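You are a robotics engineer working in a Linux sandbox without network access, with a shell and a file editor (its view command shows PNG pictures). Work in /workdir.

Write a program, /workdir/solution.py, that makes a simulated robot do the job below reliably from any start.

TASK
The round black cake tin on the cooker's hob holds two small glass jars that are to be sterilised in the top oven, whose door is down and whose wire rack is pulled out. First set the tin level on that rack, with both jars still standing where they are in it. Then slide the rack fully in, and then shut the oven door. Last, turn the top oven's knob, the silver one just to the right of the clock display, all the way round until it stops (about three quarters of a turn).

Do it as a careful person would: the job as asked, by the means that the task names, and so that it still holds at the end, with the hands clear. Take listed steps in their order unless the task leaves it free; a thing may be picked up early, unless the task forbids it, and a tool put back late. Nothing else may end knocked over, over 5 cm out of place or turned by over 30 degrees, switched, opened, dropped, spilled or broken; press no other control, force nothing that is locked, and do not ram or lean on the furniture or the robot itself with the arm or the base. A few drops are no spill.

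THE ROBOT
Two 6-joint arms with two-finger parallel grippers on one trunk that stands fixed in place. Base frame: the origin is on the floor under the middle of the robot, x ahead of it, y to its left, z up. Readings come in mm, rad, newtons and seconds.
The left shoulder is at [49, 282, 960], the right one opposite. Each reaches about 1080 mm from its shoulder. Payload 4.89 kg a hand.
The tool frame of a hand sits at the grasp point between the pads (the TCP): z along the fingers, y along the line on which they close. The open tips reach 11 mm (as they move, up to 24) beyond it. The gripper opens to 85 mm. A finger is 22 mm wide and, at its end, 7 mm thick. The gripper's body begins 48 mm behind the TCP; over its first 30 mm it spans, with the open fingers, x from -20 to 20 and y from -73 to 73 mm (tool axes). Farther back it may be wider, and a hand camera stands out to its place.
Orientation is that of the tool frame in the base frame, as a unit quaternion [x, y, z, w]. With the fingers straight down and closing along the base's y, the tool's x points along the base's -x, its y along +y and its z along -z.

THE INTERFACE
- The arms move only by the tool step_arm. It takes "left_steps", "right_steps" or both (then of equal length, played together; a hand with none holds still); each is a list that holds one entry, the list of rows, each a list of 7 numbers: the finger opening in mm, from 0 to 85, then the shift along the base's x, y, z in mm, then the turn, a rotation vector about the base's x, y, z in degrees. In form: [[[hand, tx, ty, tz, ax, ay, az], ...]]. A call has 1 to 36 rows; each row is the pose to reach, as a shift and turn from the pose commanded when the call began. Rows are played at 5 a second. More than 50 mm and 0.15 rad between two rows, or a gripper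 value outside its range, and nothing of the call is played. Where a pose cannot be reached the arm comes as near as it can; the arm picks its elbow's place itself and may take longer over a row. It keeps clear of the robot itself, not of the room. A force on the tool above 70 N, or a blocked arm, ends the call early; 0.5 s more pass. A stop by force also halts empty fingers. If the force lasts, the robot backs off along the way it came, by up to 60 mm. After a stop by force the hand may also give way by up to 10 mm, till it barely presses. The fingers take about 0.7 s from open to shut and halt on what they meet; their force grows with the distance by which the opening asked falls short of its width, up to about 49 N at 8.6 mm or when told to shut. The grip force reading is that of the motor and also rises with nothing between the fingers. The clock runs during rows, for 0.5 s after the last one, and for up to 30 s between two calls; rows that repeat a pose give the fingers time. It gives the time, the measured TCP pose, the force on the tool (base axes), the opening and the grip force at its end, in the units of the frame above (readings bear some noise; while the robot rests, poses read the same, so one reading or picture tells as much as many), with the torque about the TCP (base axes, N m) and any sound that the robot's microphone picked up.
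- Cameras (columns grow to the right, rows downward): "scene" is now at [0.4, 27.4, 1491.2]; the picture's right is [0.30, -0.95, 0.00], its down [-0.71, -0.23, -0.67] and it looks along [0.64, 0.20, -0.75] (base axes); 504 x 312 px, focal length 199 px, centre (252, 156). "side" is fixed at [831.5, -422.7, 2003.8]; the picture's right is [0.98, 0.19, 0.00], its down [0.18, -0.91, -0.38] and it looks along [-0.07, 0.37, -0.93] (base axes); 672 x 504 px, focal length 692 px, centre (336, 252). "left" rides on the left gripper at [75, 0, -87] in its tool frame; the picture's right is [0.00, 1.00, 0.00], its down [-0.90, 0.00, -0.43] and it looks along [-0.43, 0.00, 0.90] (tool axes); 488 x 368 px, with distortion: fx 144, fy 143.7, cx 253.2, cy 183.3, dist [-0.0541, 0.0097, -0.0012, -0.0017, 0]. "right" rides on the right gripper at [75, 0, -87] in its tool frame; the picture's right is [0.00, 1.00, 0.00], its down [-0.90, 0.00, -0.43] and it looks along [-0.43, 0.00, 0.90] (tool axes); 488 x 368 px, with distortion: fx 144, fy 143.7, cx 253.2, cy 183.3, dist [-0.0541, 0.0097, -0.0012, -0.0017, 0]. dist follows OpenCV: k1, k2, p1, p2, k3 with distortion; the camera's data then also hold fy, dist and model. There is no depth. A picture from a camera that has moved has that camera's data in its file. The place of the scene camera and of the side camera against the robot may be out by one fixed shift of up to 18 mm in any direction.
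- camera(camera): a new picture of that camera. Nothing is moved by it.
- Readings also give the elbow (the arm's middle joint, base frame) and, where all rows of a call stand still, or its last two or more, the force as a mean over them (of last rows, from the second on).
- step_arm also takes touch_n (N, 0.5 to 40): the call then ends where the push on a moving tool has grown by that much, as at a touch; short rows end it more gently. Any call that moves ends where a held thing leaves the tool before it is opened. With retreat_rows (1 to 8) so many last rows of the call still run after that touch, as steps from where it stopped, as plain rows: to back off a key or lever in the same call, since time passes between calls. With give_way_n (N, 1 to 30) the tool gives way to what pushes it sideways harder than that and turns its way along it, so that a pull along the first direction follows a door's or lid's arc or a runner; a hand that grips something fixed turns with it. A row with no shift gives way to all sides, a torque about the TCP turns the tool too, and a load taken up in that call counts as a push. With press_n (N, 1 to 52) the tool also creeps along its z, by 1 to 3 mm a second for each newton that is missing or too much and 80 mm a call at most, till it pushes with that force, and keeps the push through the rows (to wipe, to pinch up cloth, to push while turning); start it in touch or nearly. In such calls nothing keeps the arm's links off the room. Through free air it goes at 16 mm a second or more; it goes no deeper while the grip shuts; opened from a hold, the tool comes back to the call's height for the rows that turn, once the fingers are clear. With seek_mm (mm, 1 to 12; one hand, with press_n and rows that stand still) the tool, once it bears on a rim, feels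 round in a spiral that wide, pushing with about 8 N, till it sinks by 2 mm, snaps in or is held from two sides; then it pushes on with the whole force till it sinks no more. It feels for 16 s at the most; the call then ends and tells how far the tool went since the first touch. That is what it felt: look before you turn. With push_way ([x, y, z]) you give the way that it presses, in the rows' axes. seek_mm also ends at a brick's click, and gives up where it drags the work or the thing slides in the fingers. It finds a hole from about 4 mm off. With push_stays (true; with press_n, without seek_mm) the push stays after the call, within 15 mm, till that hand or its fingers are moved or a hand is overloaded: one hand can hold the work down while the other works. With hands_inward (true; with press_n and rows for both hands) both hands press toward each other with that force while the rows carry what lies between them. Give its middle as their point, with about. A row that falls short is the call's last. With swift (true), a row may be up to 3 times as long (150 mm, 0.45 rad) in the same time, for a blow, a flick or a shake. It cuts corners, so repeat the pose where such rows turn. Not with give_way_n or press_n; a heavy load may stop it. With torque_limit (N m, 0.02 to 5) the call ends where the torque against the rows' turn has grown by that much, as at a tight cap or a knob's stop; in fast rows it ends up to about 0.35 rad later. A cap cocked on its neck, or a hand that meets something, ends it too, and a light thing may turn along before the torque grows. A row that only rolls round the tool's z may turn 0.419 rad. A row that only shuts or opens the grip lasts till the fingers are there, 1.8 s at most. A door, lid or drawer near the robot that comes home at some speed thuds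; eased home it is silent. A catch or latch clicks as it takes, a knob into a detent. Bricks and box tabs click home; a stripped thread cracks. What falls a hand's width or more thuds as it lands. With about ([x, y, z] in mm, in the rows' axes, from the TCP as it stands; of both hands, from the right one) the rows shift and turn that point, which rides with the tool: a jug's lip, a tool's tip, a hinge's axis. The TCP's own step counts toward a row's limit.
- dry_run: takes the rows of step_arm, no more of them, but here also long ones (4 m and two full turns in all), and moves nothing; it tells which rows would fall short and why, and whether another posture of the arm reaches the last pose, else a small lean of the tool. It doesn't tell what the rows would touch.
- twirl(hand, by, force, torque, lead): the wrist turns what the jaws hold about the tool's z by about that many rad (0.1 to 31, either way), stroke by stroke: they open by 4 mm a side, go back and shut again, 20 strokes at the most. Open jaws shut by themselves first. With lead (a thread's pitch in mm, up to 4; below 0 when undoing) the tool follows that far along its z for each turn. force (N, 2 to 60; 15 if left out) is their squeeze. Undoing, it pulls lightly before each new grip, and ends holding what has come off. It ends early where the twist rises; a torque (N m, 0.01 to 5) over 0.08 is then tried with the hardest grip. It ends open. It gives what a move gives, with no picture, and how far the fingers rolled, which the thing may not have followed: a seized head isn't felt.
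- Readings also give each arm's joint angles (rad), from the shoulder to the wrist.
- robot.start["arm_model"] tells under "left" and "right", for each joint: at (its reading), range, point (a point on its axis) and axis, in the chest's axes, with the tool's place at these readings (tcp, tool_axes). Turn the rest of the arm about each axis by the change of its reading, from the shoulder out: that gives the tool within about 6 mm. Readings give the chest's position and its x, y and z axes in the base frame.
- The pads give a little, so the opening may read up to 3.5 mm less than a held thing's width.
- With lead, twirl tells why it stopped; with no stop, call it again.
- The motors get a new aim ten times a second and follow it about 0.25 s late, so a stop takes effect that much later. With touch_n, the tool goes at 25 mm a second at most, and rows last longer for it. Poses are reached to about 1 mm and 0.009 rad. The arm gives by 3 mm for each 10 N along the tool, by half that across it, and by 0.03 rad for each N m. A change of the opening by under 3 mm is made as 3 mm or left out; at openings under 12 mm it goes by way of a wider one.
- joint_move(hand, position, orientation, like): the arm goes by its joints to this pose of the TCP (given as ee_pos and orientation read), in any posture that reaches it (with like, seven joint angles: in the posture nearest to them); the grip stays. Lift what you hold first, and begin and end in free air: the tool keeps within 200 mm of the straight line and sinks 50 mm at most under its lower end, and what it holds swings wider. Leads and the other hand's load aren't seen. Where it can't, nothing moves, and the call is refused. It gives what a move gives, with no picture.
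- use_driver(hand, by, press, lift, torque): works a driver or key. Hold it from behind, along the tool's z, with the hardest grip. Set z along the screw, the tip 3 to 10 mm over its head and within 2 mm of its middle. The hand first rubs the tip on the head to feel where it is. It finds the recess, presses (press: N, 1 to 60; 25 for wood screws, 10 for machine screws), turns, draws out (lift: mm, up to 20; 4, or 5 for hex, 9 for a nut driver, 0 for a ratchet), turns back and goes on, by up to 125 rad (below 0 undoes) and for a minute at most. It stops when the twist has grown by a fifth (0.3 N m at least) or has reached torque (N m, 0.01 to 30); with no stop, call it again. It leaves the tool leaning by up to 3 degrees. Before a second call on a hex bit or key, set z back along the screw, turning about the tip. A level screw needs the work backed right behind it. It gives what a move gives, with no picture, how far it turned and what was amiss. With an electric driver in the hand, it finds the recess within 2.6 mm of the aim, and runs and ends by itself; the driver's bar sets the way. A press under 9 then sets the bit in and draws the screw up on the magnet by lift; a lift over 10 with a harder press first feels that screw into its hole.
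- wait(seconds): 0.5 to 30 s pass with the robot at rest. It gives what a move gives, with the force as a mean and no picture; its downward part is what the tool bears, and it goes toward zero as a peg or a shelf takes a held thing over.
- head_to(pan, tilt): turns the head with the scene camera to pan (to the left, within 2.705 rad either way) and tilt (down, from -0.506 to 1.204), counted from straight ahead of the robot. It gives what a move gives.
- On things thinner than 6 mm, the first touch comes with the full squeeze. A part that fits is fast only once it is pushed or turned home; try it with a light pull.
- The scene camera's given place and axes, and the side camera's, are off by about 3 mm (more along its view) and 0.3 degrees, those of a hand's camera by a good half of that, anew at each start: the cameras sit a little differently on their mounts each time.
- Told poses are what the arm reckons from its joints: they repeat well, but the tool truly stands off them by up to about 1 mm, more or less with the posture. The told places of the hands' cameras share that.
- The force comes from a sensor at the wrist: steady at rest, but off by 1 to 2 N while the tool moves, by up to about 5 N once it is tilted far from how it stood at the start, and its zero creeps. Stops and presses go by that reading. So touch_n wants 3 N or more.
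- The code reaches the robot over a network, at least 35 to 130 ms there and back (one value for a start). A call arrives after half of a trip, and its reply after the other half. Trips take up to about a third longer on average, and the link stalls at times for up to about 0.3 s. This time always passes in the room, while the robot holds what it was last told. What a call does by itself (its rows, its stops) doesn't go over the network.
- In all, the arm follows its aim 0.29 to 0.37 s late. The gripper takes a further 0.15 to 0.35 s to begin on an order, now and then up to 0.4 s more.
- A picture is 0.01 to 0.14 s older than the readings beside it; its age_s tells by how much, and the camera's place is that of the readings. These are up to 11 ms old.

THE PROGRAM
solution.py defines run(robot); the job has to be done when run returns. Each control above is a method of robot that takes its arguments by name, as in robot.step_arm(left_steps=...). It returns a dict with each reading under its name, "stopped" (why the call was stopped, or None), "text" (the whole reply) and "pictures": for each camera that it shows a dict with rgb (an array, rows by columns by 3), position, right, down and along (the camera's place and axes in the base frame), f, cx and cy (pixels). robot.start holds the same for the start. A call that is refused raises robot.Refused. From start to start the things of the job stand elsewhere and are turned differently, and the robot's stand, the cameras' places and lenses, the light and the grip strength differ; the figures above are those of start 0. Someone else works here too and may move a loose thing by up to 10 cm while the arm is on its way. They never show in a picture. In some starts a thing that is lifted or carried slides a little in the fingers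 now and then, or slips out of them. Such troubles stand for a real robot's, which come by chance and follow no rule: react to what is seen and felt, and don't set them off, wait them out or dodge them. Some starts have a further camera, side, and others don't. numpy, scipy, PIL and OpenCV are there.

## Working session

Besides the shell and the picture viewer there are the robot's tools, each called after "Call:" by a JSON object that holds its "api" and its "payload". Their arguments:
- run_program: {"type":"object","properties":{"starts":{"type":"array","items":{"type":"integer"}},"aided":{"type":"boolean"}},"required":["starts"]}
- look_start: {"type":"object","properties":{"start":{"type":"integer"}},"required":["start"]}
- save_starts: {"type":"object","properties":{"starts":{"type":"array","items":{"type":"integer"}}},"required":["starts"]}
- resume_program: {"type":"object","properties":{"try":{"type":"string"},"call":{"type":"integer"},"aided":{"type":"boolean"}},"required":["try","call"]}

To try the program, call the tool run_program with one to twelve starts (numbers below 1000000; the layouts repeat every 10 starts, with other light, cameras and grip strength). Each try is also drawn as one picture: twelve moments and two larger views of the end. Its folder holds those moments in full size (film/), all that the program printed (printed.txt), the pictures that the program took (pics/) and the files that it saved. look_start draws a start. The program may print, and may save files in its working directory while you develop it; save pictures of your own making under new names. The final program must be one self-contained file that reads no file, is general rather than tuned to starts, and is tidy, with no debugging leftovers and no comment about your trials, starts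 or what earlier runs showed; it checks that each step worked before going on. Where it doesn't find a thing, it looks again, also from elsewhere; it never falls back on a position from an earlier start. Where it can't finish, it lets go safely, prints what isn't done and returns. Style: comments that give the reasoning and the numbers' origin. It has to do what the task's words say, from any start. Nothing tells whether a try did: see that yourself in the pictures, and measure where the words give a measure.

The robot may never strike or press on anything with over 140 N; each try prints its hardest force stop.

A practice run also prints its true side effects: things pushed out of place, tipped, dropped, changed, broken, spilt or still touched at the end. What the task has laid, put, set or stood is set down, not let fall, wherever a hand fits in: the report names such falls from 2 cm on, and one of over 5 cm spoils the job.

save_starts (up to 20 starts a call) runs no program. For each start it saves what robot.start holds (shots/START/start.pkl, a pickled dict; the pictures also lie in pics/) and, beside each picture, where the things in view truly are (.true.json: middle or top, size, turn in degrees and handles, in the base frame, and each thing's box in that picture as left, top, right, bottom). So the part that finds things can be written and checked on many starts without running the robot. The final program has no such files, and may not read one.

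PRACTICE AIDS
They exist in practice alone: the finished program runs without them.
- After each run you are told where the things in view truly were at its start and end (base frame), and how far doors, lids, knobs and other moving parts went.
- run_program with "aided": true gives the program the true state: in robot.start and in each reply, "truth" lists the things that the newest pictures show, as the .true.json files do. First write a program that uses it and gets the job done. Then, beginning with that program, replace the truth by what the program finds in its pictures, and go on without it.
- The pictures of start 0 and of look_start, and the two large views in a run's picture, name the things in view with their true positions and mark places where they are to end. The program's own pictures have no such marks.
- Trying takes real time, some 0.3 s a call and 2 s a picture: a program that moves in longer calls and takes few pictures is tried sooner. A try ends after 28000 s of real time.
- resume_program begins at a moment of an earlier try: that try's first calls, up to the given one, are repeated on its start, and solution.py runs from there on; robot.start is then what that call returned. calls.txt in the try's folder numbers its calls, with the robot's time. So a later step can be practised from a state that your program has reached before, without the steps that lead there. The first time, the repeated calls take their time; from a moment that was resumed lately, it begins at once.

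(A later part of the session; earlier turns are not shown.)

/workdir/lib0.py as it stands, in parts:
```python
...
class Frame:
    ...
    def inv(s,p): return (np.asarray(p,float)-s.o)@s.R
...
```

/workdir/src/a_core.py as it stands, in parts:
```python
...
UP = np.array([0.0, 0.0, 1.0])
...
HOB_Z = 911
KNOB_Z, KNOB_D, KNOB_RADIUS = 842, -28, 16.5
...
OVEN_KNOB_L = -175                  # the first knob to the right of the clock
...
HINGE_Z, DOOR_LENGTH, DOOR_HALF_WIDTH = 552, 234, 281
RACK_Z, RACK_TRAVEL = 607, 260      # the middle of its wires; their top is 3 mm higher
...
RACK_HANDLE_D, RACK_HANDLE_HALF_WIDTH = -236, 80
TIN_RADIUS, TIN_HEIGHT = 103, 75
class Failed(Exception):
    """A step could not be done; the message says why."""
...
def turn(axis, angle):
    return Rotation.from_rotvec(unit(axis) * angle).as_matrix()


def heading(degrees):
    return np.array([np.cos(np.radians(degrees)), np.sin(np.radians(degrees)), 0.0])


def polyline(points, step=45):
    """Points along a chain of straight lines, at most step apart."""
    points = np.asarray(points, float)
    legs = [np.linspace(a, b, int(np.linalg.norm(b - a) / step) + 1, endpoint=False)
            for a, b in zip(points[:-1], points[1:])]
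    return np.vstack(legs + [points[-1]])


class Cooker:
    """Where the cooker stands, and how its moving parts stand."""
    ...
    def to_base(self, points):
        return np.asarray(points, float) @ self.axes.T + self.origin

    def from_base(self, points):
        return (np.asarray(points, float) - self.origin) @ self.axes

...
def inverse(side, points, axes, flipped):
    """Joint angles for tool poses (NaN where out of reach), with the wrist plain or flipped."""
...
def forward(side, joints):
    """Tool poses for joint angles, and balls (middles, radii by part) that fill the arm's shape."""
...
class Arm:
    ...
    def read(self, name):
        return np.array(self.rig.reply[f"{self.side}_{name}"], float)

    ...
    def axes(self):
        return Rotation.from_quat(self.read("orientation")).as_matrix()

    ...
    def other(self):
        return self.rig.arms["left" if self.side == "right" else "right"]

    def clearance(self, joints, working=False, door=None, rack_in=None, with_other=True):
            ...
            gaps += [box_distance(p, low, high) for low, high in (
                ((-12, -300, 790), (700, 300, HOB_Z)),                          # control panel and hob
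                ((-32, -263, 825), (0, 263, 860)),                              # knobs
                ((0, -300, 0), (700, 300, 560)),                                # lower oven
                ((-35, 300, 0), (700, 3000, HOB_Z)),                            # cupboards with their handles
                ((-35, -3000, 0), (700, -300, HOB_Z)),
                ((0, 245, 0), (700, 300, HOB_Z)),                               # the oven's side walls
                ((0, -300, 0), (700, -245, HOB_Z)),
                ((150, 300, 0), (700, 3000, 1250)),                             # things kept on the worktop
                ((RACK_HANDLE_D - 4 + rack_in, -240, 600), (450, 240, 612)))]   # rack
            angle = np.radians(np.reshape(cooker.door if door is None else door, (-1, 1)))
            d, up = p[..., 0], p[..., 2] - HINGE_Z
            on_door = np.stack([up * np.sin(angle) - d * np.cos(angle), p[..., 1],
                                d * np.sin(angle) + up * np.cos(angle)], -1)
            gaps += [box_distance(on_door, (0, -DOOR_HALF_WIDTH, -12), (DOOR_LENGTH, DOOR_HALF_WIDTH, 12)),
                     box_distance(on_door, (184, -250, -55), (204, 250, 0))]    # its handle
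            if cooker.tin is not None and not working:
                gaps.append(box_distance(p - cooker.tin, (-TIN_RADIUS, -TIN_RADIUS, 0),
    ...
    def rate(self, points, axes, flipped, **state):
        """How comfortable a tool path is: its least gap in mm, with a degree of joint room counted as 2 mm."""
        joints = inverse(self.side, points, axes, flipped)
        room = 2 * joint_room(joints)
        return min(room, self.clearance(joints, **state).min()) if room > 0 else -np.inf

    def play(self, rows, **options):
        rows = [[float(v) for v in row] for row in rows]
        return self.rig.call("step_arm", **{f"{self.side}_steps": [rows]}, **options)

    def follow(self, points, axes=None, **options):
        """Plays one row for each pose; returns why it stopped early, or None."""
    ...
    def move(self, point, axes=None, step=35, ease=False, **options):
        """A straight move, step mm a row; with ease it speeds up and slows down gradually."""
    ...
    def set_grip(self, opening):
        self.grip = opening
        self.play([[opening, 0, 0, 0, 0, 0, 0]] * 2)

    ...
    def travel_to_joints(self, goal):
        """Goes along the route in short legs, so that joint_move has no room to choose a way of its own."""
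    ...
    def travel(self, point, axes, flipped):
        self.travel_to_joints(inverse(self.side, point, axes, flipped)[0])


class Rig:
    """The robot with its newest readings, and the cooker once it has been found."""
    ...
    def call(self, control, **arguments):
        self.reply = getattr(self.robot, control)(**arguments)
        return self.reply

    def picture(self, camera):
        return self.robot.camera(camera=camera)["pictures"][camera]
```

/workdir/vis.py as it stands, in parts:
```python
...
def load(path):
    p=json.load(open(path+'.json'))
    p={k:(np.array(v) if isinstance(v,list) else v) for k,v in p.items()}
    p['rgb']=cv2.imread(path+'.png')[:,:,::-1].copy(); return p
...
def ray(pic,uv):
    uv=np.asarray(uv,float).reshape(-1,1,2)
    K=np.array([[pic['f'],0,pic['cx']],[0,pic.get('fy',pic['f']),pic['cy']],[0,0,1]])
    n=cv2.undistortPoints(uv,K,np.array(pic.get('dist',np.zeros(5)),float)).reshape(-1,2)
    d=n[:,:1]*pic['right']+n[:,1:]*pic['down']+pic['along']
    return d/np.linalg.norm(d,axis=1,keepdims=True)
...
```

```bash
cd /workdir; cat > src/dbg.py <<'E'

import time as _time
np.set_printoptions(precision=2,suppress=True,linewidth=200)
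_LOG=open('log.txt','w')
def say(*a): print(*a,file=_LOG,flush=True)
def log(arm,tag=''):
    r=arm.rig.reply; c=arm.rig.cooker
    A=c.axes if c else np.eye(3)
    extra=[l[:60] for l in r['text'].split('\n') if not l.startswith(('left','right','chest','head','time'))]
    say(tag,'t',r['time'],'p',(c.from_base(arm.position) if c else arm.position).round(1),'F',(arm.read('wrist_force')@A).round(1),'T',arm.read('torque')@A,'o',arm.read('opening'),'g',arm.read('grip_force'),'q',np.degrees(arm.joints).round().astype(int).tolist(),extra or '')
def truth(rig,cam='side',names=('cake tin','yoghurt jar')):
    th=rig.robot.camera(camera=cam).get('truth',[]); out={}; s=[]
    for t in th:
        if t['name'] in names and 'centre' in t:
            out.setdefault(t['name'],t)
            s.append(f"{t['name'][-4:]} {rig.cooker.from_base(t['centre']).round().astype(int).tolist()} "+' '.join(f'{k}={t[k]}' for k in ('tilt','now') if k in t))
    say('      ',' | '.join(s))
    return out
def true_cooker(things):
    for t in things:
        if t['name']=='top oven door':
            a=t['axis']; yaw=np.round(np.arctan2(a[0],-a[1])/(np.pi/4))*np.pi/4
            c=Cooker(*t['pivot'][:2],yaw)
    for t in things:
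        if t['name']=='cake tin': c.tin=c.from_base(t['centre'])*[1,1,0]+[0,0,HOB_Z]
    return c
E
cat > ex3.py <<'E'
def run(robot):
    rig=Rig(robot); c=rig.cooker=true_cooker(robot.start['truth'])
    a=rig.arms['right']
    a.set_grip(30)
    first=True
    for tilt,depth,lean in [(20,29,0),(30,27,0),(35,25,0),(40,22,3),(45,19,4),(50,16,6),(55,12,8)]:
        az,sg,cam=180,1,1
        rd=heading(az); tg=np.cross(UP,rd); z=-UP*np.cos(np.radians(tilt))+sg*tg*np.sin(np.radians(tilt))
        R=np.column_stack([np.cross(cam*rd,z),cam*rd,z])
        if R[2,0]<0: R=R*[-1,-1,1]
        R=turn(tg,np.radians(lean))@R
        g=99*rd+[0,0,TIN_HEIGHT-depth]
        say('=====',tilt,depth,lean,R[:,2].round(2))
        if first: a.travel(c.to_base(c.tin+g+[0,0,100]),c.axes@R,False); first=False
        a.move(c.to_base(c.tin+g+[0,0,60]),c.axes@R)
        a.move(c.to_base(c.tin+g),step=5,touch_n=5); log(a,'in')
        a.set_grip(0); log(a,'grip')
        p=a.position
        a.move(p+[0,0,40],step=5); rig.call('wait',seconds=1); log(a,'lift'); truth(rig,'right')
        a.move(p,step=5)
        a.set_grip(30); t=truth(rig,'right')['cake tin']; c.tin=c.from_base(t['centre'])*[1,1,0]+[0,0,HOB_Z]
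        a.move(p+[0,0,60])
E
cat src/a_core.py src/dbg.py ex3.py > solution.py
```

```text
(no output)
```

Call:
{"api": "run_program", "payload": {"starts": [1], "aided": true}}

```text
start 1: the program ran to its end; ended at 122 s after 72 calls; force stops 0; side effects: none; picture: runs/005_start1/film.png
truly, at the start (base frame, mm): cake tin middle [790.0, -483.0, 948.0], turned 180.0 degrees; top oven rack top [650.0, -390.0, 610.0], turned -90.0 degrees; top oven rack middle [649.0, -390.0, 606.0], slid to 260.0 (shut 0.0, open 260.0); top oven door middle [529.0, -390.0, 553.0], turned to 88.0 degrees (shut 0.0, open 88.0); top oven knob middle [623.0, -565.0, 842.0], turned to 0.0 degrees (shut 0.0, open 280.0); main oven knob middle [622.0, -635.0, 842.0], turned to -0.0 degrees (shut 0.0, open 280.0); yoghurt jar middle [790.0, -515.0, 949.0], turned 180.0 degrees; yoghurt jar middle [790.0, -451.0, 949.0], turned 180.0 degrees; front left ring knob middle [623.0, -145.0, 842.0], turned to -0.0 degrees (shut 0.0, open 200.0); rear right ring knob middle [623.0, -355.0, 842.0], turned to -0.0 degrees (shut 0.0, open 200.0); front right ring knob middle [623.0, -215.0, 842.0], turned to -0.0 degrees (shut 0.0, open 200.0); rear left ring knob middle [623.0, -285.0, 842.0], turned to -0.0 degrees (shut 0.0, open 200.0)
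truly, at the end (base frame, mm): cake tin middle [778.0, -462.0, 948.0], turned -169.0 degrees; top oven rack top [650.0, -390.0, 610.0], turned -90.0 degrees; top oven rack middle [649.0, -390.0, 606.0], slid to 260.0 (shut 0.0, open 260.0); top oven door middle [529.0, -390.0, 553.0], turned to 88.0 degrees (shut 0.0, open 88.0); top oven knob middle [623.0, -565.0, 842.0], turned to 0.0 degrees (shut 0.0, open 280.0); yoghurt jar middle [770.0, -435.0, 949.0], turned -171.0 degrees; yoghurt jar middle [779.0, -498.0, 949.0], turned -172.0 degrees; rear right ring knob middle [623.0, -355.0, 842.0], turned to -0.0 degrees (shut 0.0, open 200.0); main oven knob middle [622.0, -635.0, 842.0], turned to -0.0 degrees (shut 0.0, open 280.0); rear left ring knob middle [623.0, -285.0, 842.0], turned to -0.0 degrees (shut 0.0, open 200.0); front right ring knob middle [623.0, -215.0, 842.0], turned to -0.0 degrees (shut 0.0, open 200.0); front left ring knob middle [623.0, -145.0, 842.0], turned to -0.0 degrees (shut 0.0, open 200.0)
truly, parts that move: top oven rack slides from 0 (shut) to 260 (open) mm: 260 at the start, 260 to 260 on the way, 260 at the end; top oven door turns from 0 (shut) to 88 (open) degrees: 88 at the start, 88 to 88 on the way, 88 at the end; top oven knob turns from 0 (shut) to 280 (open) degrees: 0 at the start, 0 to 0 on the way, 0 at the end; main oven knob turns from 0 (shut) to 280 (open) degrees: -0 at the start, -0 to -0 on the way, -0 at the end; front left ring knob turns from 0 (shut) to 200 (open) degrees: -0 at the start, -0 to -0 on the way, -0 at the end; rear right ring knob turns from 0 (shut) to 200 (open) degrees: -0 at the start, -0 to -0 on the way, -0 at the end; front right ring knob turns from 0 (shut) to 200 (open) degrees: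 -0 at the start, -0 to -0 on the way, -0 at the end; rear left ring knob turns from 0 (shut) to 200 (open) degrees: -0 at the start, -0 to -0 on the way, -0 at the end
```

```bash
cd /workdir; cat $(find runs/005_start1 -name log.txt) | cut -c1-160
```

```text
===== 20 29 0 [-0.   -0.34 -0.94]
in t 8.9 p [ 44.1 -93.1 956.6] F [0.8 0.7 0.8] T [-0.1   0.13  0.01] o 29.9 g 0.0 q [-10, 23, 93, 120, 109, -101] 
grip t 10.7 p [ 44.4 -93.  956.8] F [1.  0.9 0.6] T [-0.06 -0.44  0.07] o 7.9 g 36.0 q [-11, 23, 94, 121, 109, -102] 
lift t 15.0 p [ 43.8 -92.8 996.5] F [ 0.7  0.7 -5.7] T [-0.14  0.65  0.01] o 6.8 g 36.7 q [-11, 21, 90, 115, 109, -102] 
        tin [141, -90, 983] tilt=3 |  jar [140, -58, 983] tilt=3 |  jar [142, -122, 984] tilt=3
        tin [142, -90, 948] tilt=0 |  jar [141, -59, 949] tilt=0 |  jar [143, -122, 949] tilt=0
===== 30 27 0 [-0.   -0.5  -0.87]
in t 26.1 p [ 43.5 -90.4 959.5] F [0.7 1.2 1.5] T [-0.11  0.14  0.01] o 30.4 g 0.0 q [-7, 24, 94, 122, 120, -98] 
grip t 27.9 p [ 43.5 -90.4 959.6] F [1.3 0.9 1.9] T [ 0.1  -0.17 -0.07] o 7.9 g 36.4 q [-7, 24, 94, 123, 120, -97] 
lift t 32.3 p [ 43.1 -90.6 998.8] F [ 1.   1.3 -5.3] T [-0.17  0.72 -0.02] o 7.3 g 36.8 q [-7, 22, 91, 116, 120, -98] 
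        tin [140, -90, 983] tilt=3 |  jar [140, -59, 983] tilt=3 |  jar [142, -122, 983] tilt=3
        tin [141, -90, 948] tilt=0 |  jar [141, -59, 949] tilt=0 |  jar [143, -122, 949] tilt=0
===== 35 25 0 [-0.   -0.57 -0.82]
in t 43.1 p [ 41.6 -90.1 961. ] F [1.  1.8 1.9] T [-0.12  0.15 -0.01] o 29.7 g 0.0 q [-5, 25, 95, 123, 125, -96] 
grip t 44.8 p [ 41.5 -90.  961.2] F [0.1 1.1 1.4] T [-0.26 -0.21 -0.11] o 8.4 g 36.2 q [-5, 25, 95, 124, 125, -96] 
lift t 49.2 p [  41.2  -90.3 1001. ] F [ 1.2  1.8 -4.8] T [-0.21  0.74 -0.05] o 7.7 g 36.6 q [-5, 22, 92, 118, 125, -96] 
        tin [138, -88, 984] tilt=2 |  jar [136, -58, 985] tilt=2 |  jar [139, -121, 985] tilt=2
        tin [139, -88, 948] tilt=0 |  jar [138, -57, 949] tilt=0 |  jar [140, -120, 949] tilt=0
===== 40 22 3 [ 0.04 -0.64 -0.76]
in t 60.2 p [ 39.9 -88.3 963.3] F [0.7 2.4 1.7] T [-0.2   0.15  0.01] o 30.4 g 0.1 q [-3, 25, 97, 127, 130, -94] 
grip t 62.0 p [ 40.1 -88.3 963.6] F [2.2 1.7 2.7] T [-0.21 -0.09 -0.03] o 8.4 g 36.8 q [-3, 25, 97, 127, 130, -94] 
lift t 66.4 p [  40.1  -88.6 1003. ] F [ 1.3  2.2 -5. ] T [-0.25  0.76 -0.07] o 8.4 g 36.9 q [-3, 22, 94, 122, 130, -94] 
        tin [137, -85, 987] tilt=1 |  jar [134, -55, 987] tilt=1 |  jar [138, -118, 988] tilt=1
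        tin [137, -85, 948] tilt=0 |  jar [134, -54, 949] tilt=0 |  jar [138, -118, 949] tilt=0
===== 45 19 4 [ 0.05 -0.71 -0.71]
in t 76.8 p [ 38.5 -84.7 966.7] F [1.5 2.3 1.9] T [-0.14  0.23 -0.08] o 29.7 g 0.1 q [-2, 25, 98, 129, 135, -92] 
grip t 78.4 p [ 38.9 -84.7 967.2] F [2.9 1.8 3.4] T [-0.12 -0.22 -0.08] o 9.9 g 36.5 q [-2, 25, 98, 130, 135, -92] 
lift t 82.8 p [  38.3  -85.2 1006.1] F [ 1.5  2.3 -4.3] T [-0.21  0.78 -0.09] o 9.2 g 36.9 q [-2, 23, 95, 123, 135, -92] 
        tin [134, -80, 984] tilt=2 |  jar [130, -51, 984] tilt=2 |  jar [135, -114, 984] tilt=2
        tin [135, -80, 948] tilt=0 |  jar [131, -50, 949] tilt=0 |  jar [137, -114, 949] tilt=0
===== 50 16 6 [ 0.07 -0.77 -0.64]
in t 93.4 p [ 35.9 -80.6 969.9] F [1.1 2.7 2.1] T [-0.12  0.2  -0.04] o 29.9 g 0.0 q [0, 26, 99, 131, 140, -90] 
grip t 95.2 p [ 36.1 -80.7 970.4] F [2.8 1.9 4.1] T [-0.06 -0.08 -0.21] o 9.7 g 36.5 q [0, 26, 99, 131, 140, -90] 
lift t 99.6 p [  35.8  -80.3 1009.9] F [ 1.2  2.8 -4.1] T [-0.2   0.74 -0.07] o 9.7 g 37.0 q [0, 23, 97, 126, 140, -90] 
        tin [132, -76, 986] tilt=1 |  jar [126, -47, 986] tilt=1 |  jar [133, -111, 987] tilt=1
        tin [133, -76, 948] tilt=0 |  jar [127, -48, 949] tilt=0 |  jar [134, -111, 949] tilt=0
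===== 55 12 8 [ 0.08 -0.82 -0.57]
in t 110.0 p [ 34.3 -76.  974. ] F [1.7 3.1 2.2] T [-0.1   0.24 -0.12] o 29.9 g 0.1 q [2, 27, 100, 133, 145, -87] 
grip t 111.8 p [ 34.5 -76.1 974.5] F [2.9 2.9 4.2] T [-0.14  0.11 -0.12] o 9.7 g 37.0 q [2, 27, 100, 133, 145, -87] 
lift t 116.1 p [  33.8  -76.7 1013.6] F [ 1.5  2.7 -4. ] T [-0.15  0.77 -0.11] o 9.2 g 36.8 q [2, 24, 98, 127, 145, -87] 
        tin [130, -73, 984] tilt=2 |  jar [122, -46, 985] tilt=2 |  jar [131, -109, 985] tilt=2
        tin [131, -72, 948] tilt=0 |  jar [123, -45, 949] tilt=0 |  jar [132, -108, 949] tilt=0
```

```bash
cd /workdir; cat > src/c_steps.py <<'E'


# ---------------------------------------------------------------------------
# The steps
# ---------------------------------------------------------------------------
PARKED = np.radians([-25, -20, 110, 90, 90, 0])     # drawn back over the plate, fingers down at 1.1 m
RIM_RADIUS = 99.5
GRASPS = ((0, 30, 2), (20, 29, 2), (30, 27, 2), (40, 22, 4), (48, 17, 6), (55, 12, 9))
CARRY_D, SET_DOWN_D = -165, -50


def rim_grasp(azimuth, grasp, way, camera_side):
    tilt, depth, lean = grasp
    radial = heading(azimuth)
    along = np.cross(UP, radial)
    z = turn(radial, np.radians(way * tilt)) @ -UP
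    y = camera_side * radial
    axes = turn(along, np.radians(lean)) @ np.column_stack([np.cross(y, z), y, z])
    return RIM_RADIUS * radial + (TIN_HEIGHT - depth) * UP, axes


def plan_carry(rig):
    cooker = rig.cooker
    best = None
    for arm, flipped, grasp, azimuth, way, camera_side in itertools.product(
            rig.arms.values(), (False, True), GRASPS, range(0, 360, 15), (1, -1), (1, -1)):
        offset, axes = rim_grasp(azimuth, grasp, way, camera_side)
        if grasp[0] == 0 and way < 0 or grasp[0] > 20 and axes[2, 0] < 0:
            continue
        if abs(np.sin(np.radians(azimuth))) > 0.88:
            continue
        pick = cooker.tin + offset + np.array([-60 * axes[:, 2], [0, 0, 0], [0, 0, 35]])
        rating = arm.rate(cooker.to_base(pick), cooker.axes @ axes, flipped, working=True, with_other=False)
        if rating < 0:
            continue
        for spin, l in itertools.product((0, -25, 25), (0, -70, 70)):
            spun = turn(UP, np.radians(spin))
            path = polyline([cooker.tin + 35 * UP, (CARRY_D, l, HOB_Z + 35), (CARRY_D, l, RACK_Z + 25),
                             (SET_DOWN_D, l, RACK_Z + 25), (SET_DOWN_D, l, RACK_Z)], 110) + spun @ offset
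            path = np.vstack([path[2:], path[-1] - 60 * spun @ axes[:, 2]])
            both = min(rating, arm.rate(cooker.to_base(path), cooker.axes @ spun @ axes, flipped, working=True, with_other=False))
            score = min(both, 30) - 0.3 * max(grasp[0] - 30, 0) - 0.05 * grasp[0] - 0.1 * abs(spin) - 0.03 * abs(l) + 0.02 * both - 2 * flipped
            if both > 0 and (best is None or score > best[0]):
                best = (score, arm, flipped, offset, axes, spun, l, (both, grasp, azimuth, way, camera_side, spin, l))
    if best is None:
        raise Failed("no hand reaches both the tin and the rack")
    say('carry', best[1].side, best[2], best[-1])
    return best[1:-1]


def go(arm, point, axes=None, **options):
    stopped = arm.move(point, axes, **options)
    if stopped or np.linalg.norm(arm.position - point) > 6:
        raise Failed(f"the {arm.side} hand did not get where it should: {stopped}")


def move_tin(rig):
    cooker = rig.cooker
    arm, flipped, offset, axes, spun, l = plan_carry(rig)
    tool = cooker.axes @ axes
    grasp = cooker.to_base(cooker.tin + offset)
    arm.set_grip(26)
    arm.travel(grasp - 60 * tool[:, 2], tool, flipped); log(arm, 'pre'); truth(rig, arm.side)
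    arm.move(grasp, step=5, touch_n=5); log(arm, 'in')
    arm.set_grip(0); log(arm, 'grip')
    go(arm, grasp + 35 * UP, step=6, ease=True); log(arm, 'lift'); truth(rig, arm.side)
    cooker.tin = None
    tool, offset = cooker.axes @ spun @ axes, spun @ offset
    for foot in ((CARRY_D, l, HOB_Z + 35), (CARRY_D, l, RACK_Z + 25), (SET_DOWN_D, l, RACK_Z + 25)):
        go(arm, cooker.to_base(foot + offset), tool, step=25, ease=True); log(arm, 'carry'); truth(rig, arm.side)
    arm.move(cooker.to_base((SET_DOWN_D, l, RACK_Z - 8) + offset), step=2.5, touch_n=5); log(arm, 'down'); truth(rig, arm.side)
    arm.set_grip(26); log(arm, 'open')
    go(arm, arm.position - 60 * tool[:, 2], step=10); log(arm, 'out'); truth(rig, arm.side)
    cooker.tin = np.array([SET_DOWN_D, l, RACK_Z + 3])
    return arm


def best_of(options):
    options = sorted(options, key=lambda o: -o[0])
    if options[0][0] < 0:
        raise Failed("out of reach")
    return options[0]


def push_rack(rig):
    cooker = rig.cooker
    options = []
    for arm, flipped, pitch, roll, l in itertools.product(rig.arms.values(), (False, True), (25, 32, 40, 47), (90, -90), (-45, 0, 45)):
        tool = cooker.tool(pitch, 0, roll)
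        grasp = cooker.to_base((RACK_HANDLE_D, l, RACK_Z)) - 12 * tool[:, 2]
        path = polyline([grasp - 50 * tool[:, 2], grasp, grasp + RACK_TRAVEL * cooker.axes[:, 0]])
        rating = arm.rate(path, tool, flipped, working=True, rack_in=500, with_other=False)
        options.append((rating + 10 * (arm.side == 'right') + 3 * flipped, rating, arm, flipped, tool, grasp, (pitch, roll, l)))
    _, rating, arm, flipped, tool, grasp, info = best_of(options)
    say('rack', arm.side, flipped, rating, info)
    arm.other.travel_to_joints(PARKED)
    arm.set_grip(26)
    arm.travel(grasp - 50 * tool[:, 2], tool, flipped); log(arm, 'pre'); rig.picture(arm.side)
    arm.move(grasp, step=5, touch_n=5); log(arm, 'in'); rig.picture(arm.side)
    arm.set_grip(0); log(arm, 'grip')
    for depth in (20, 120, 245):
        arm.move(grasp + depth * cooker.axes[:, 0], step=12, ease=True); log(arm, 'push')
    arm.move(grasp + 275 * cooker.axes[:, 0], step=2, touch_n=15); log(arm, 'home'); truth(rig, arm.side, ('cake tin', 'yoghurt jar', 'top oven rack'))
    arm.set_grip(20); log(arm, 'open')
    go(arm, arm.position - 30 * tool[:, 2], step=10)
    cooker.rack_in, cooker.tin = RACK_TRAVEL, None
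    go(arm, arm.position - 150 * cooker.axes[:, 0]); log(arm, 'out'); truth(rig, arm.side, ('cake tin', 'yoghurt jar', 'top oven rack'))


def door_pose(cooker, angle, l, roll, first_pitch, yaw):
    pitch = first_pitch + (40 - first_pitch) * angle / 90
    tool = cooker.tool(pitch, yaw, roll)
    a = np.radians(angle)
    radius, out = 220, 12 + max(0, 14 * np.tan(np.radians(pitch - angle)))
    corner = cooker.to_base((-radius * np.cos(a) - out * np.sin(a), l, HINGE_Z + radius * np.sin(a) - out * np.cos(a)))
    return corner - 24 * tool[:, 2] - 11 * tool[:, 0] * np.sign(tool[2, 0]), tool


def shut_door(rig):
    cooker = rig.cooker
    options = []
    angles = np.linspace(-2, 90, 10)
    for arm, flipped, pitch, roll, l, yaw in itertools.product(rig.arms.values(), (False, True), (15, 25, 35), (0, 180), (-200, -100, 0, 100, 200), (0,)):
        points, axes = map(np.array, zip(*[door_pose(cooker, a, l, roll, pitch, yaw) for a in angles]))
        points, axes = np.vstack([points[0] - 50 * axes[0, :, 2], points]), np.vstack([axes[:1], axes])
        rating = arm.rate(points, axes, flipped, working=True, door=np.r_[2, 2, angles[1:]], with_other=False)
        options.append((rating + 10 * (arm.side == 'right') + 3 * flipped, rating, arm, flipped, (l, roll, pitch, yaw)))
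    _, rating, arm, flipped, way = best_of(options)
    say('door', arm.side, flipped, rating, way)
    arm.set_grip(0)
    point, tool = door_pose(cooker, -2, *way)
    arm.travel(point - 60 * tool[:, 2], tool, flipped); log(arm, 'pre'); rig.picture(arm.side)
    arm.move(point, step=5, touch_n=4); log(arm, 'in'); rig.picture(arm.side)
    for a, b in ((-2, 3), (3, 10), (10, 30), (30, 50), (50, 70), (70, 80), (80, 86)):
        points, axes = map(np.array, zip(*[door_pose(cooker, x, *way) for x in np.linspace(a, b, 9)[1:]]))
        arm.follow(points, axes); log(arm, f'door {b}'); truth(rig, arm.side, ('top oven door',))
    arm.move(arm.position + 35 * cooker.axes[:, 0], step=2, touch_n=20); log(arm, 'home'); truth(rig, arm.side, ('top oven door',))
    go(arm, arm.position - 100 * cooker.axes[:, 0], step=20); log(arm, 'out'); truth(rig, arm.side, ('top oven door',))
    cooker.door = 90


def turn_knob(rig):
    cooker = rig.cooker
    knob = cooker.to_base((KNOB_D, OVEN_KNOB_L, KNOB_Z))
    inward = cooker.axes[:, 0]
    arm, flipped = rig.arms['right'], True
    joints = inverse(arm.side, knob - 60 * inward, cooker.tool(0), flipped)[0]
    joints[5] = np.radians(-150)
    arm.set_grip(50)
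    arm.travel_to_joints(joints); log(arm, 'pre'); rig.picture(arm.side); rig.picture('scene')
    tool = forward(arm.side, joints)[1][0]
    arm.move(knob - 8 * inward, tool, step=5, touch_n=5); log(arm, 'in'); rig.picture(arm.side)
    arm.set_grip(0); log(arm, 'grip')
    for i in range(8):
        r = arm.play([[0, 0, 0, 0, *(inward * a)] for a in np.arange(1, 9) * 5], torque_limit=0.8); log(arm, 'turn'); truth(rig, arm.side, ('top oven knob',))
        if r['stopped']:
            break
    arm.set_grip(50); log(arm, 'open')
    go(arm, arm.position - 80 * inward, step=15); log(arm, 'out'); truth(rig, arm.side, ('top oven knob',))


def run(robot):
    rig = Rig(robot)
    for arm in rig.arms.values():
        arm.travel_to_joints(PARKED)
    rig.picture('scene'); rig.picture('left'); rig.picture('right')
    rig.cooker = true_cooker(robot.start['truth'])
    move_tin(rig)
    push_rack(rig)
    shut_door(rig)
    turn_knob(rig)
E
cat src/a_core.py src/dbg.py src/c_steps.py > solution.py
cat > offl.py <<'E'
import pickle,json,time,sys
exec(open('solution.py').read())
say=print
class Fake: pass
for s in range(10):
    r=Fake(); r.start=pickle.load(open(f'shots/{s}/start.pkl','rb'))
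    th=sum([json.load(open(f'shots/{s}/pics/000_{c}.true.json'))['things'] for c in ['side','scene']],[])
    rig=Rig(r); rig.cooker=true_cooker(th); t=time.time(); plan_carry(rig); print(s,time.time()-t)
E
python3 offl.py; python3 - <<'E'
from vis import *
F=Frame([804,111],np.pi/4)
def hit(pic,uv,z):
    d=ray(pic,[uv])[0]; return F.inv(pic['position']+d*(z-pic['position'][2])/d[2]).round()
p=load('shots/0/pics/000_right'); print('fridge',hit(p,(128,118),0),hit(p,(84,203),0))
F=Frame([769,146],np.pi/4)
p=load('shots/4/pics/000_scene'); print('router',hit(p,(127,138),905),hit(p,(138,132),905),'tower',hit(p,(90,168),905),hit(p,(108,150),905))
E
```

```text
carry left False (np.float64(29.803609604963953), (30, 27, 2), 120, -1, -1, 0, 70)
0 0.8023514747619629
carry right False (np.float64(35.715075564204454), (0, 30, 2), 135, 1, 1, 0, 0)
1 2.290417432785034
carry left False (np.float64(27.184302159825293), (55, 12, 9), 120, -1, -1, -25, 0)
2 0.5025832653045654
carry right False (np.float64(39.87819649846493), (0, 30, 2), 225, 1, -1, 0, 0)
3 2.1951491832733154
carry right False (np.float64(55.29253425926914), (30, 27, 2), 210, 1, 1, 0, 0)
4 1.3564677238464355
carry right False (np.float64(35.429096111782066), (48, 17, 6), 120, -1, -1, 0, 0)
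5 0.7421338558197021
carry left False (np.float64(29.803609604963953), (30, 27, 2), 120, -1, -1, 0, 70)
6 0.8474488258361816
carry left False (np.float64(30.2317597156418), (30, 27, 2), 120, -1, -1, 0, 0)
7 0.8639142513275146
carry left False (np.float64(15.833168713739173), (40, 22, 4), 195, 1, 1, 25, 0)
8 0.35329198837280273
carry left False (np.float64(30.23175971564182), (30, 27, 2), 120, -1, -1, 0, 0)
9 0.8832845687866211
fridge [-1130.  -652.     0.] [-1125. -1782.     0.]
router [338. 517. 905.] [358. 461. 905.] tower [209. 684. 905.] [292. 607. 905.]
```

```bash
cd /workdir; python3 - <<'E'
s=open('src/a_core.py').read()
s=s.replace("""                ((150, 300, 0), (700, 3000, 1250)),                             # things kept on the worktop
""","""                ((180, 420, 0), (700, 3000, 1250)),                             # things kept on the worktop
                ((-3000, -3000, 0), (-1100, -150, 2200)),                       # fridge and tall cupboard opposite
""")
open('src/a_core.py','w').write(s)
E
cat src/a_core.py src/dbg.py src/c_steps.py > solution.py
```

```text
(no output)
```

Call:
{"api": "run_program", "payload": {"starts": [1], "aided": true}}

```text
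start 1: the program crashed; ended at 55 s after 34 calls; force stops 0; side effects: none; picture: runs/006_start1/film.png
truly, at the start (base frame, mm): cake tin middle [790.0, -483.0, 948.0], turned 180.0 degrees; top oven rack top [650.0, -390.0, 610.0], turned -90.0 degrees; top oven rack middle [649.0, -390.0, 606.0], slid to 260.0 (shut 0.0, open 260.0); top oven door middle [529.0, -390.0, 553.0], turned to 88.0 degrees (shut 0.0, open 88.0); top oven knob middle [623.0, -565.0, 842.0], turned to 0.0 degrees (shut 0.0, open 280.0); main oven knob middle [622.0, -635.0, 842.0], turned to -0.0 degrees (shut 0.0, open 280.0); yoghurt jar middle [790.0, -515.0, 949.0], turned 180.0 degrees; yoghurt jar middle [790.0, -451.0, 949.0], turned 180.0 degrees; front left ring knob middle [623.0, -145.0, 842.0], turned to -0.0 degrees (shut 0.0, open 200.0); rear right ring knob middle [623.0, -355.0, 842.0], turned to -0.0 degrees (shut 0.0, open 200.0); front right ring knob middle [623.0, -215.0, 842.0], turned to -0.0 degrees (shut 0.0, open 200.0); rear left ring knob middle [623.0, -285.0, 842.0], turned to -0.0 degrees (shut 0.0, open 200.0)
truly, at the end (base frame, mm): cake tin middle [600.0, -385.0, 647.0], turned -176.0 degrees; top oven rack top [650.0, -390.0, 610.0], turned -90.0 degrees; top oven rack middle [649.0, -390.0, 606.0], slid to 260.0 (shut 0.0, open 260.0); top oven door middle [529.0, -390.0, 553.0], turned to 88.0 degrees (shut 0.0, open 88.0); top oven knob middle [623.0, -565.0, 842.0], turned to 0.0 degrees (shut 0.0, open 280.0); main oven knob middle [622.0, -635.0, 842.0], turned to -0.0 degrees (shut 0.0, open 280.0); yoghurt jar middle [604.0, -416.0, 648.0], turned -176.0 degrees; rear right ring knob middle [623.0, -355.0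, 842.0], turned to -0.0 degrees (shut 0.0, open 200.0); yoghurt jar middle [599.0, -352.0, 648.0], turned -175.0 degrees; rear left ring knob middle [623.0, -285.0, 842.0], turned to -0.0 degrees (shut 0.0, open 200.0)
truly, parts that move: top oven rack slides from 0 (shut) to 260 (open) mm: 260 at the start, 260 to 260 on the way, 260 at the end; top oven door turns from 0 (shut) to 88 (open) degrees: 88 at the start, 88 to 88 on the way, 88 at the end; top oven knob turns from 0 (shut) to 280 (open) degrees: 0 at the start, 0 to 0 on the way, 0 at the end; main oven knob turns from 0 (shut) to 280 (open) degrees: -0 at the start, -0 to -0 on the way, -0 at the end; front left ring knob turns from 0 (shut) to 200 (open) degrees: -0 at the start, -0 to -0 on the way, -0 at the end; rear right ring knob turns from 0 (shut) to 200 (open) degrees: -0 at the start, -0 to -0 on the way, -0 at the end; front right ring knob turns from 0 (shut) to 200 (open) degrees: -0 at the start, -0 to -0 on the way, -0 at the end; rear left ring knob turns from 0 (shut) to 200 (open) degrees: -0 at the start, -0 to -0 on the way, -0 at the end
Traceback (most recent call last):
  File "solution.py", line 528, in run
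    push_rack(rig)
    ~~~~~~~~~^^^^^
  File "solution.py", line 457, in push_rack
    arm.travel(grasp - 50 * tool[:, 2], tool, flipped); log(arm, 'pre'); rig.picture(arm.side)
    ~~~~~~~~~~^^^^^^^^^^^^^^^^^^^^^^^^^^^^^^^^^^^^^^^^
  File "solution.py", line 318, in travel
    self.travel_to_joints(inverse(self.side, point, axes, flipped)[0])
    ~~~~~~~~~~~~~~~~~~~~~^^^^^^^^^^^^^^^^^^^^^^^^^^^^^^^^^^^^^^^^^^^^^
  File "solution.py", line 311, in travel_to_joints
    reply = self.rig.call("joint_move", hand=self.side, position=point[0].tolist(),
  File "solution.py", line 329, in call
    self.reply = getattr(self.robot, control)(**arguments)
                 ~~~~~~~~~~~~~~~~~~~~~~~~~~~~^^^^^^^^^^^^^
Refused: it found no way there; nothing moved
```

```bash
cd /workdir; cat $(find runs/006_start1 -name log.txt) | cut -c1-190
```

```text
carry right False (np.float64(35.715075564204454), (0, 30, 2), 135, 1, 1, 0, 0)
pre t 12.9 p [  71.2  -20.6 1016.2] F [-0.3 -0.1 -0.1] T [ 0.01 -0.03  0.01] o 26.0 g 0.1 q [-10, 22, 82, 106, 91, -56] 
        tin [143, -93, 948] tilt=0 |  jar [143, -61, 949] tilt=0 |  jar [143, -125, 949] tilt=0
in t 16.6 p [ 72.5 -22.9 955.8] F [0.1 0.2 0.3] T [-0.03  0.01  0.01] o 26.0 g 0.1 q [-11, 25, 88, 114, 91, -56] 
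grip t 18.3 p [ 72.5 -23.1 955.8] F [ 0.7 -0.6  0.1] T [ 0.03 -0.35 -0.09] o 4.8 g 34.9 q [-10, 25, 88, 115, 92, -55] 
lift t 21.3 p [ 72.8 -22.7 991. ] F [ 0.1  0.1 -6.2] T [0.35 0.43 0.  ] o 4.8 g 34.5 q [-11, 23, 85, 110, 91, -56] 
        tin [146, -88, 982] tilt=1 |  jar [145, -54, 983] tilt=1 |  jar [149, -119, 983] tilt=1
carry t 26.6 p [-235.5   70.9  990.5] F [ 0.6 -0.1 -6. ] T [0.39 0.51 0.01] o 4.8 g 34.4 q [-5, -18, 128, 111, 91, -50] 
        tin [-162, 6, 982] tilt=1 |  jar [-163, 39, 983] tilt=1 |  jar [-159, -26, 982] tilt=1
carry t 31.7 p [-235.4   69.8  677.1] F [ 0.3  0.2 -5.6] T [0.33 0.46 0.02] o 4.8 g 34.8 q [-5, 35, 146, 183, 91, -50] 
        tin [-162, 5, 668] tilt=1 |  jar [-163, 38, 669] tilt=1 |  jar [-159, -26, 669] tilt=1
carry t 34.4 p [-120.4   71.1  677.3] F [-0.4  0.  -5.6] T [0.36 0.38 0.01] o 4.8 g 34.7 q [-3, 37, 129, 167, 92, -48] 
        tin [-47, 6, 669] tilt=1 |  jar [-48, 40, 669] tilt=1 |  jar [-44, -25, 669] tilt=1
down t 37.5 p [-120.5   70.8  655.2] F [ 0.6 -0.1 -4.5] T [0.33 0.3  0.01] o 4.8 g 34.6 q [-3, 41, 128, 171, 92, -48] ['stopped in row 12 (right hand): the force on the tool change']
        tin [-47, 6, 648] tilt=0 |  jar [-48, 39, 648] tilt=0 |  jar [-44, -26, 648] tilt=0
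open t 39.2 p [-120.1   69.8  654.9] F [0.1 0.3 0.3] T [-0.04  0.01  0.01] o 26.0 g 0.1 q [-3, 41, 128, 171, 91, -49] 
out t 41.3 p [-122.1   71.5  715.1] F [ 0.  -0.1 -0.5] T [0.02 0.   0.  ] o 26.0 g 0.1 q [-3, 31, 129, 162, 91, -48] 
        tin [-47, 5, 647] tilt=0 |  jar [-48, 38, 648] tilt=0 |  jar [-43, -26, 648] tilt=0
rack right True -5.093370124913591 (47, 90, -45)
```

```bash
cd /workdir; cat > off2.py <<'E'
import pickle,json,time,sys
exec(open('solution.py').read())
say=print
class Fake: pass
def mk(s):
    r=Fake(); r.start=pickle.load(open(f'shots/{s}/start.pkl','rb'))
    th=sum([json.load(open(f'shots/{s}/pics/000_{c}.true.json'))['things'] for c in ['side','scene']],[])
    rig=Rig(r); rig.cooker=true_cooker(th); return rig
E
cat > p3.py <<'E'
exec(open('off2.py').read())
for s in [1,3,0,7,8,9]:
    rig=mk(s); cooker=rig.cooker; print('layout',s)
    for arm,flipped in itertools.product(rig.arms.values(),(False,True)):
        o=[]
        for pitch,swing,roll,l in itertools.product((25,32,40,47,55),(0,-20,20,-35,35,-50,50),(90,-90),(-45,0,45)):
            tool=cooker.tool(pitch,0,roll); tool=turn(tool[:,1]*np.sign(tool[2,1]),np.radians(swing))@tool
            grasp = cooker.to_base((RACK_HANDLE_D, l, RACK_Z)) - 12 * tool[:, 2]
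            path = polyline([grasp - 40 * tool[:, 2], grasp, grasp + RACK_TRAVEL * cooker.axes[:, 0]])
            o.append((round(float(max(-99,arm.rate(path, tool, flipped, working=True, rack_in=500, with_other=False)))),pitch,swing,roll,l))
        o.sort(reverse=True)
        if o[0][0]>0: print('  rack',arm.side,flipped,o[:3],[x for x in o if x[2]==0][0])
        o=[]; angles = np.linspace(-2, 90, 10)
        for pitch, roll, l, yaw in itertools.product((15, 25, 35), (0, 180), (-220, -110, 0, 110, 220), (0,-20,20,-35,35)):
            points, axes = map(np.array, zip(*[door_pose(cooker, a, l, roll, pitch, yaw) for a in angles]))
            points, axes = np.vstack([points[0] - 40 * axes[0, :, 2], points]), np.vstack([axes[:1], axes])
            o.append((round(float(max(-99,arm.rate(points, axes, flipped, working=True, door=np.r_[2, 2, angles[1:]], rack_in=260,with_other=False)))),pitch,roll,l,yaw))
        o.sort(reverse=True)
        if o[0][0]>0: print('  door',arm.side,flipped,o[:3],[x for x in o if x[4]==0][0])
E
python3 p3.py
```

```text
layout 1
  rack right False [(19, 55, 50, 90, -45), (13, 47, 50, 90, -45), (13, 47, -50, 90, -45)] (-99, 55, 0, 90, 45)
  door right False [(6, 35, 180, -220, 20), (6, 35, 0, -220, 20), (6, 25, 180, -220, 20)] (-18, 35, 180, 220, 0)
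  rack right True [(2, 32, 35, -90, -45), (1, 32, 35, -90, 0), (-2, 40, 50, -90, 45)] (-5, 47, 0, 90, -45)
  door right True [(30, 35, 0, -220, 0), (27, 25, 0, -220, 0), (15, 35, 180, -220, 0)] (30, 35, 0, -220, 0)
layout 3
  rack right False [(33, 55, 35, 90, -45), (23, 55, 50, 90, 45), (23, 55, 50, 90, 0)] (-56, 40, 0, 90, -45)
  door right False [(28, 35, 0, -220, 0), (27, 25, 0, -220, 0), (15, 35, 180, -220, 0)] (28, 35, 0, -220, 0)
  rack right True [(10, 40, 20, -90, -45), (7, 40, 20, -90, 0), (6, 40, 35, -90, 0)] (-1, 47, 0, 90, -45)
  door right True [(30, 35, 0, -220, 0), (27, 25, 0, -220, 0), (24, 35, 0, -110, 0)] (30, 35, 0, -220, 0)
layout 0
  rack left False [(18, 40, -20, -90, 0), (18, 40, -20, -90, -45), (16, 40, -20, 90, 0)] (12, 40, 0, 90, 45)
  door left False [(12, 35, 180, -110, 0), (12, 35, 0, -110, 0), (10, 35, 180, 110, 0)] (12, 35, 180, -110, 0)
  door left True [(9, 35, 180, 110, 0), (9, 35, 0, 110, 0), (9, 35, 0, 110, -20)] (9, 35, 180, 110, 0)
  rack right False [(35, 55, 0, 90, 45), (35, 55, 0, 90, 0), (35, 55, 0, 90, -45)] (35, 55, 0, 90, 45)
  door right False [(30, 35, 0, 220, 0), (30, 35, 0, 110, 0), (30, 35, 0, 0, 0)] (30, 35, 0, 220, 0)
  rack right True [(21, 40, 0, 90, 45), (21, 40, 0, -90, 45), (17, 40, -20, 90, 0)] (21, 40, 0, 90, 45)
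  door right True [(30, 35, 0, -110, 0), (30, 25, 0, -110, 0), (21, 35, 0, 0, 0)] (30, 35, 0, -110, 0)
layout 7
  rack left False [(21, 47, 0, 90, 45), (19, 47, -20, 90, -45), (19, 47, -20, -90, -45)] (21, 47, 0, 90, 45)
  door left False [(27, 35, 0, 220, 0), (26, 35, 0, 110, 0), (24, 35, 0, 0, 0)] (27, 35, 0, 220, 0)
  door left True [(27, 35, 0, 220, 0), (25, 35, 0, 110, 0), (16, 25, 0, 110, 0)] (27, 35, 0, 220, 0)
  rack right False [(35, 55, 0, 90, 45), (35, 55, 0, 90, 0), (35, 55, 0, 90, -45)] (35, 55, 0, 90, 45)
  door right False [(30, 35, 0, 110, 0), (30, 35, 0, 0, 0), (30, 35, 0, -110, 0)] (30, 35, 0, 110, 0)
  door right True [(15, 35, 180, 220, 0), (15, 35, 180, 110, 0), (15, 35, 180, 0, 0)] (15, 35, 180, 220, 0)
layout 8
  rack left False [(18, 40, -20, -90, -45), (17, 40, -20, -90, 0), (16, 40, -20, 90, 0)] (12, 40, 0, 90, 45)
  door left False [(11, 35, 180, 110, 0), (11, 35, 0, 110, 0), (10, 35, 180, 0, 0)] (11, 35, 180, 110, 0)
  door left True [(9, 35, 0, 110, -20), (8, 35, 180, 110, -20), (7, 35, 180, 220, 0)] (7, 35, 180, 220, 0)
  rack right False [(35, 55, 0, 90, 45), (35, 55, 0, 90, 0), (35, 55, 0, 90, -45)] (35, 55, 0, 90, 45)
  door right False [(30, 35, 0, 220, 0), (30, 35, 0, 110, 0), (30, 35, 0, 0, 0)] (30, 35, 0, 220, 0)
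  rack right True [(17, 40, -20, 90, 45), (17, 40, -20, -90, 45), (15, 40, -20, 90, 0)] (11, 40, 0, 90, 45)
  door right True [(27, 35, 0, 0, 0), (27, 25, 0, 0, 0), (19, 35, 0, -110, 0)] (27, 35, 0, 0, 0)
layout 9
  rack left False [(18, 40, -20, -90, 0), (18, 40, -20, -90, -45), (16, 47, 0, 90, 45)] (16, 47, 0, 90, 45)
  door left False [(11, 35, 180, 0, 0), (11, 35, 0, 0, 0), (10, 35, 180, -110, 0)] (11, 35, 180, 0, 0)
  door left True [(9, 35, 0, 110, -20), (9, 35, 0, 0, -20), (9, 35, 0, -110, -20)] (7, 35, 180, 110, 0)
  rack right False [(35, 55, 0, 90, 45), (35, 55, 0, 90, 0), (35, 55, 0, 90, -45)] (35, 55, 0, 90, 45)
  door right False [(30, 35, 0, 110, 0), (30, 35, 0, 0, 0), (30, 35, 0, -110, 0)] (30, 35, 0, 110, 0)
  rack right True [(21, 40, 0, 90, 45), (21, 40, 0, 90, 0), (21, 40, 0, 90, -45)] (21, 40, 0, 90, 45)
  door right True [(30, 35, 0, -220, 0), (30, 25, 0, -220, 0), (22, 35, 0, -110, 0)] (30, 35, 0, -220, 0)
```

```bash
cd /workdir; cat > p3.py <<'E'
exec(open('off2.py').read())
def rack_pose(cooker,depth,l,p0,p1,swing,roll):
    tool=cooker.tool(p0+(p1-p0)*min(depth/RACK_TRAVEL,1),0,roll); tool=turn(tool[:,1]*roll/90,np.radians(swing))@tool
    return cooker.to_base((RACK_HANDLE_D+depth, l, RACK_Z)) - 12 * tool[:, 2],tool
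for s in [1,3,9]:
    rig=mk(s); cooker=rig.cooker; print('layout',s)
    for arm,flipped in itertools.product([rig.arms['right']],(False,True)):
        o=[]
        for way in itertools.product((-45,45),(30,45,60,75,90,105),(30,40,50,55),(0,-20,20,-35,35),(90,-90)):
            P,A=map(np.array,zip(*[rack_pose(cooker,d,*way) for d in np.linspace(0,260,7)]))
            P,A = np.vstack([P[0] - 40 * A[0, :, 2], P]), np.vstack([A[:1], A])
            o.append((round(float(max(-99,arm.rate(P,A, flipped, working=True, rack_in=500, with_other=False)))),*way))
        o.sort(reverse=True)
        if o[0][0]>0: print('  rack',arm.side,flipped,o[:6],[x for x in o if x[4]==0][:3])
E
python3 p3.py
```

```text
layout 1
  rack right False [(42, 45, 105, 50, 0, 90), (42, 45, 105, 50, 0, -90), (42, -45, 105, 50, 0, 90), (42, -45, 105, 50, 0, -90), (39, 45, 105, 50, 20, 90), (39, 45, 105, 50, 20, -90)] [(42, 45, 105, 50, 0, 90), (42, 45, 105, 50, 0, -90), (42, -45, 105, 50, 0, 90)]
  rack right True [(25, -45, 90, 40, 0, 90), (25, -45, 90, 40, 0, -90), (25, -45, 75, 40, 0, 90), (25, -45, 75, 40, 0, -90), (25, -45, 60, 40, 0, 90), (25, -45, 60, 40, 0, -90)] [(25, -45, 90, 40, 0, 90), (25, -45, 90, 40, 0, -90), (25, -45, 75, 40, 0, 90)]
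layout 3
  rack right False [(42, 45, 105, 50, 0, 90), (42, 45, 105, 50, 0, -90), (42, -45, 105, 50, 0, 90), (42, -45, 105, 50, 0, -90), (39, 45, 105, 50, 20, 90), (39, 45, 105, 50, 20, -90)] [(42, 45, 105, 50, 0, 90), (42, 45, 105, 50, 0, -90), (42, -45, 105, 50, 0, 90)]
  rack right True [(27, -45, 90, 40, 0, 90), (27, -45, 90, 40, 0, -90), (27, -45, 75, 40, 0, 90), (27, -45, 75, 40, 0, -90), (27, -45, 60, 40, 0, 90), (27, -45, 60, 40, 0, -90)] [(27, -45, 90, 40, 0, 90), (27, -45, 90, 40, 0, -90), (27, -45, 75, 40, 0, 90)]
layout 9
  rack right False [(42, 45, 105, 50, 0, 90), (42, 45, 105, 50, 0, -90), (42, 45, 90, 50, 0, 90), (42, 45, 90, 50, 0, -90), (42, 45, 75, 50, 0, 90), (42, 45, 75, 50, 0, -90)] [(42, 45, 105, 50, 0, 90), (42, 45, 105, 50, 0, -90), (42, 45, 90, 50, 0, 90)]
  rack right True [(24, -45, 75, 40, 0, 90), (24, -45, 75, 40, 0, -90), (24, -45, 60, 40, 0, 90), (24, -45, 60, 40, 0, -90), (24, -45, 45, 40, 0, 90), (24, -45, 45, 40, 0, -90)] [(24, -45, 75, 40, 0, 90), (24, -45, 75, 40, 0, -90), (24, -45, 60, 40, 0, 90)]
```

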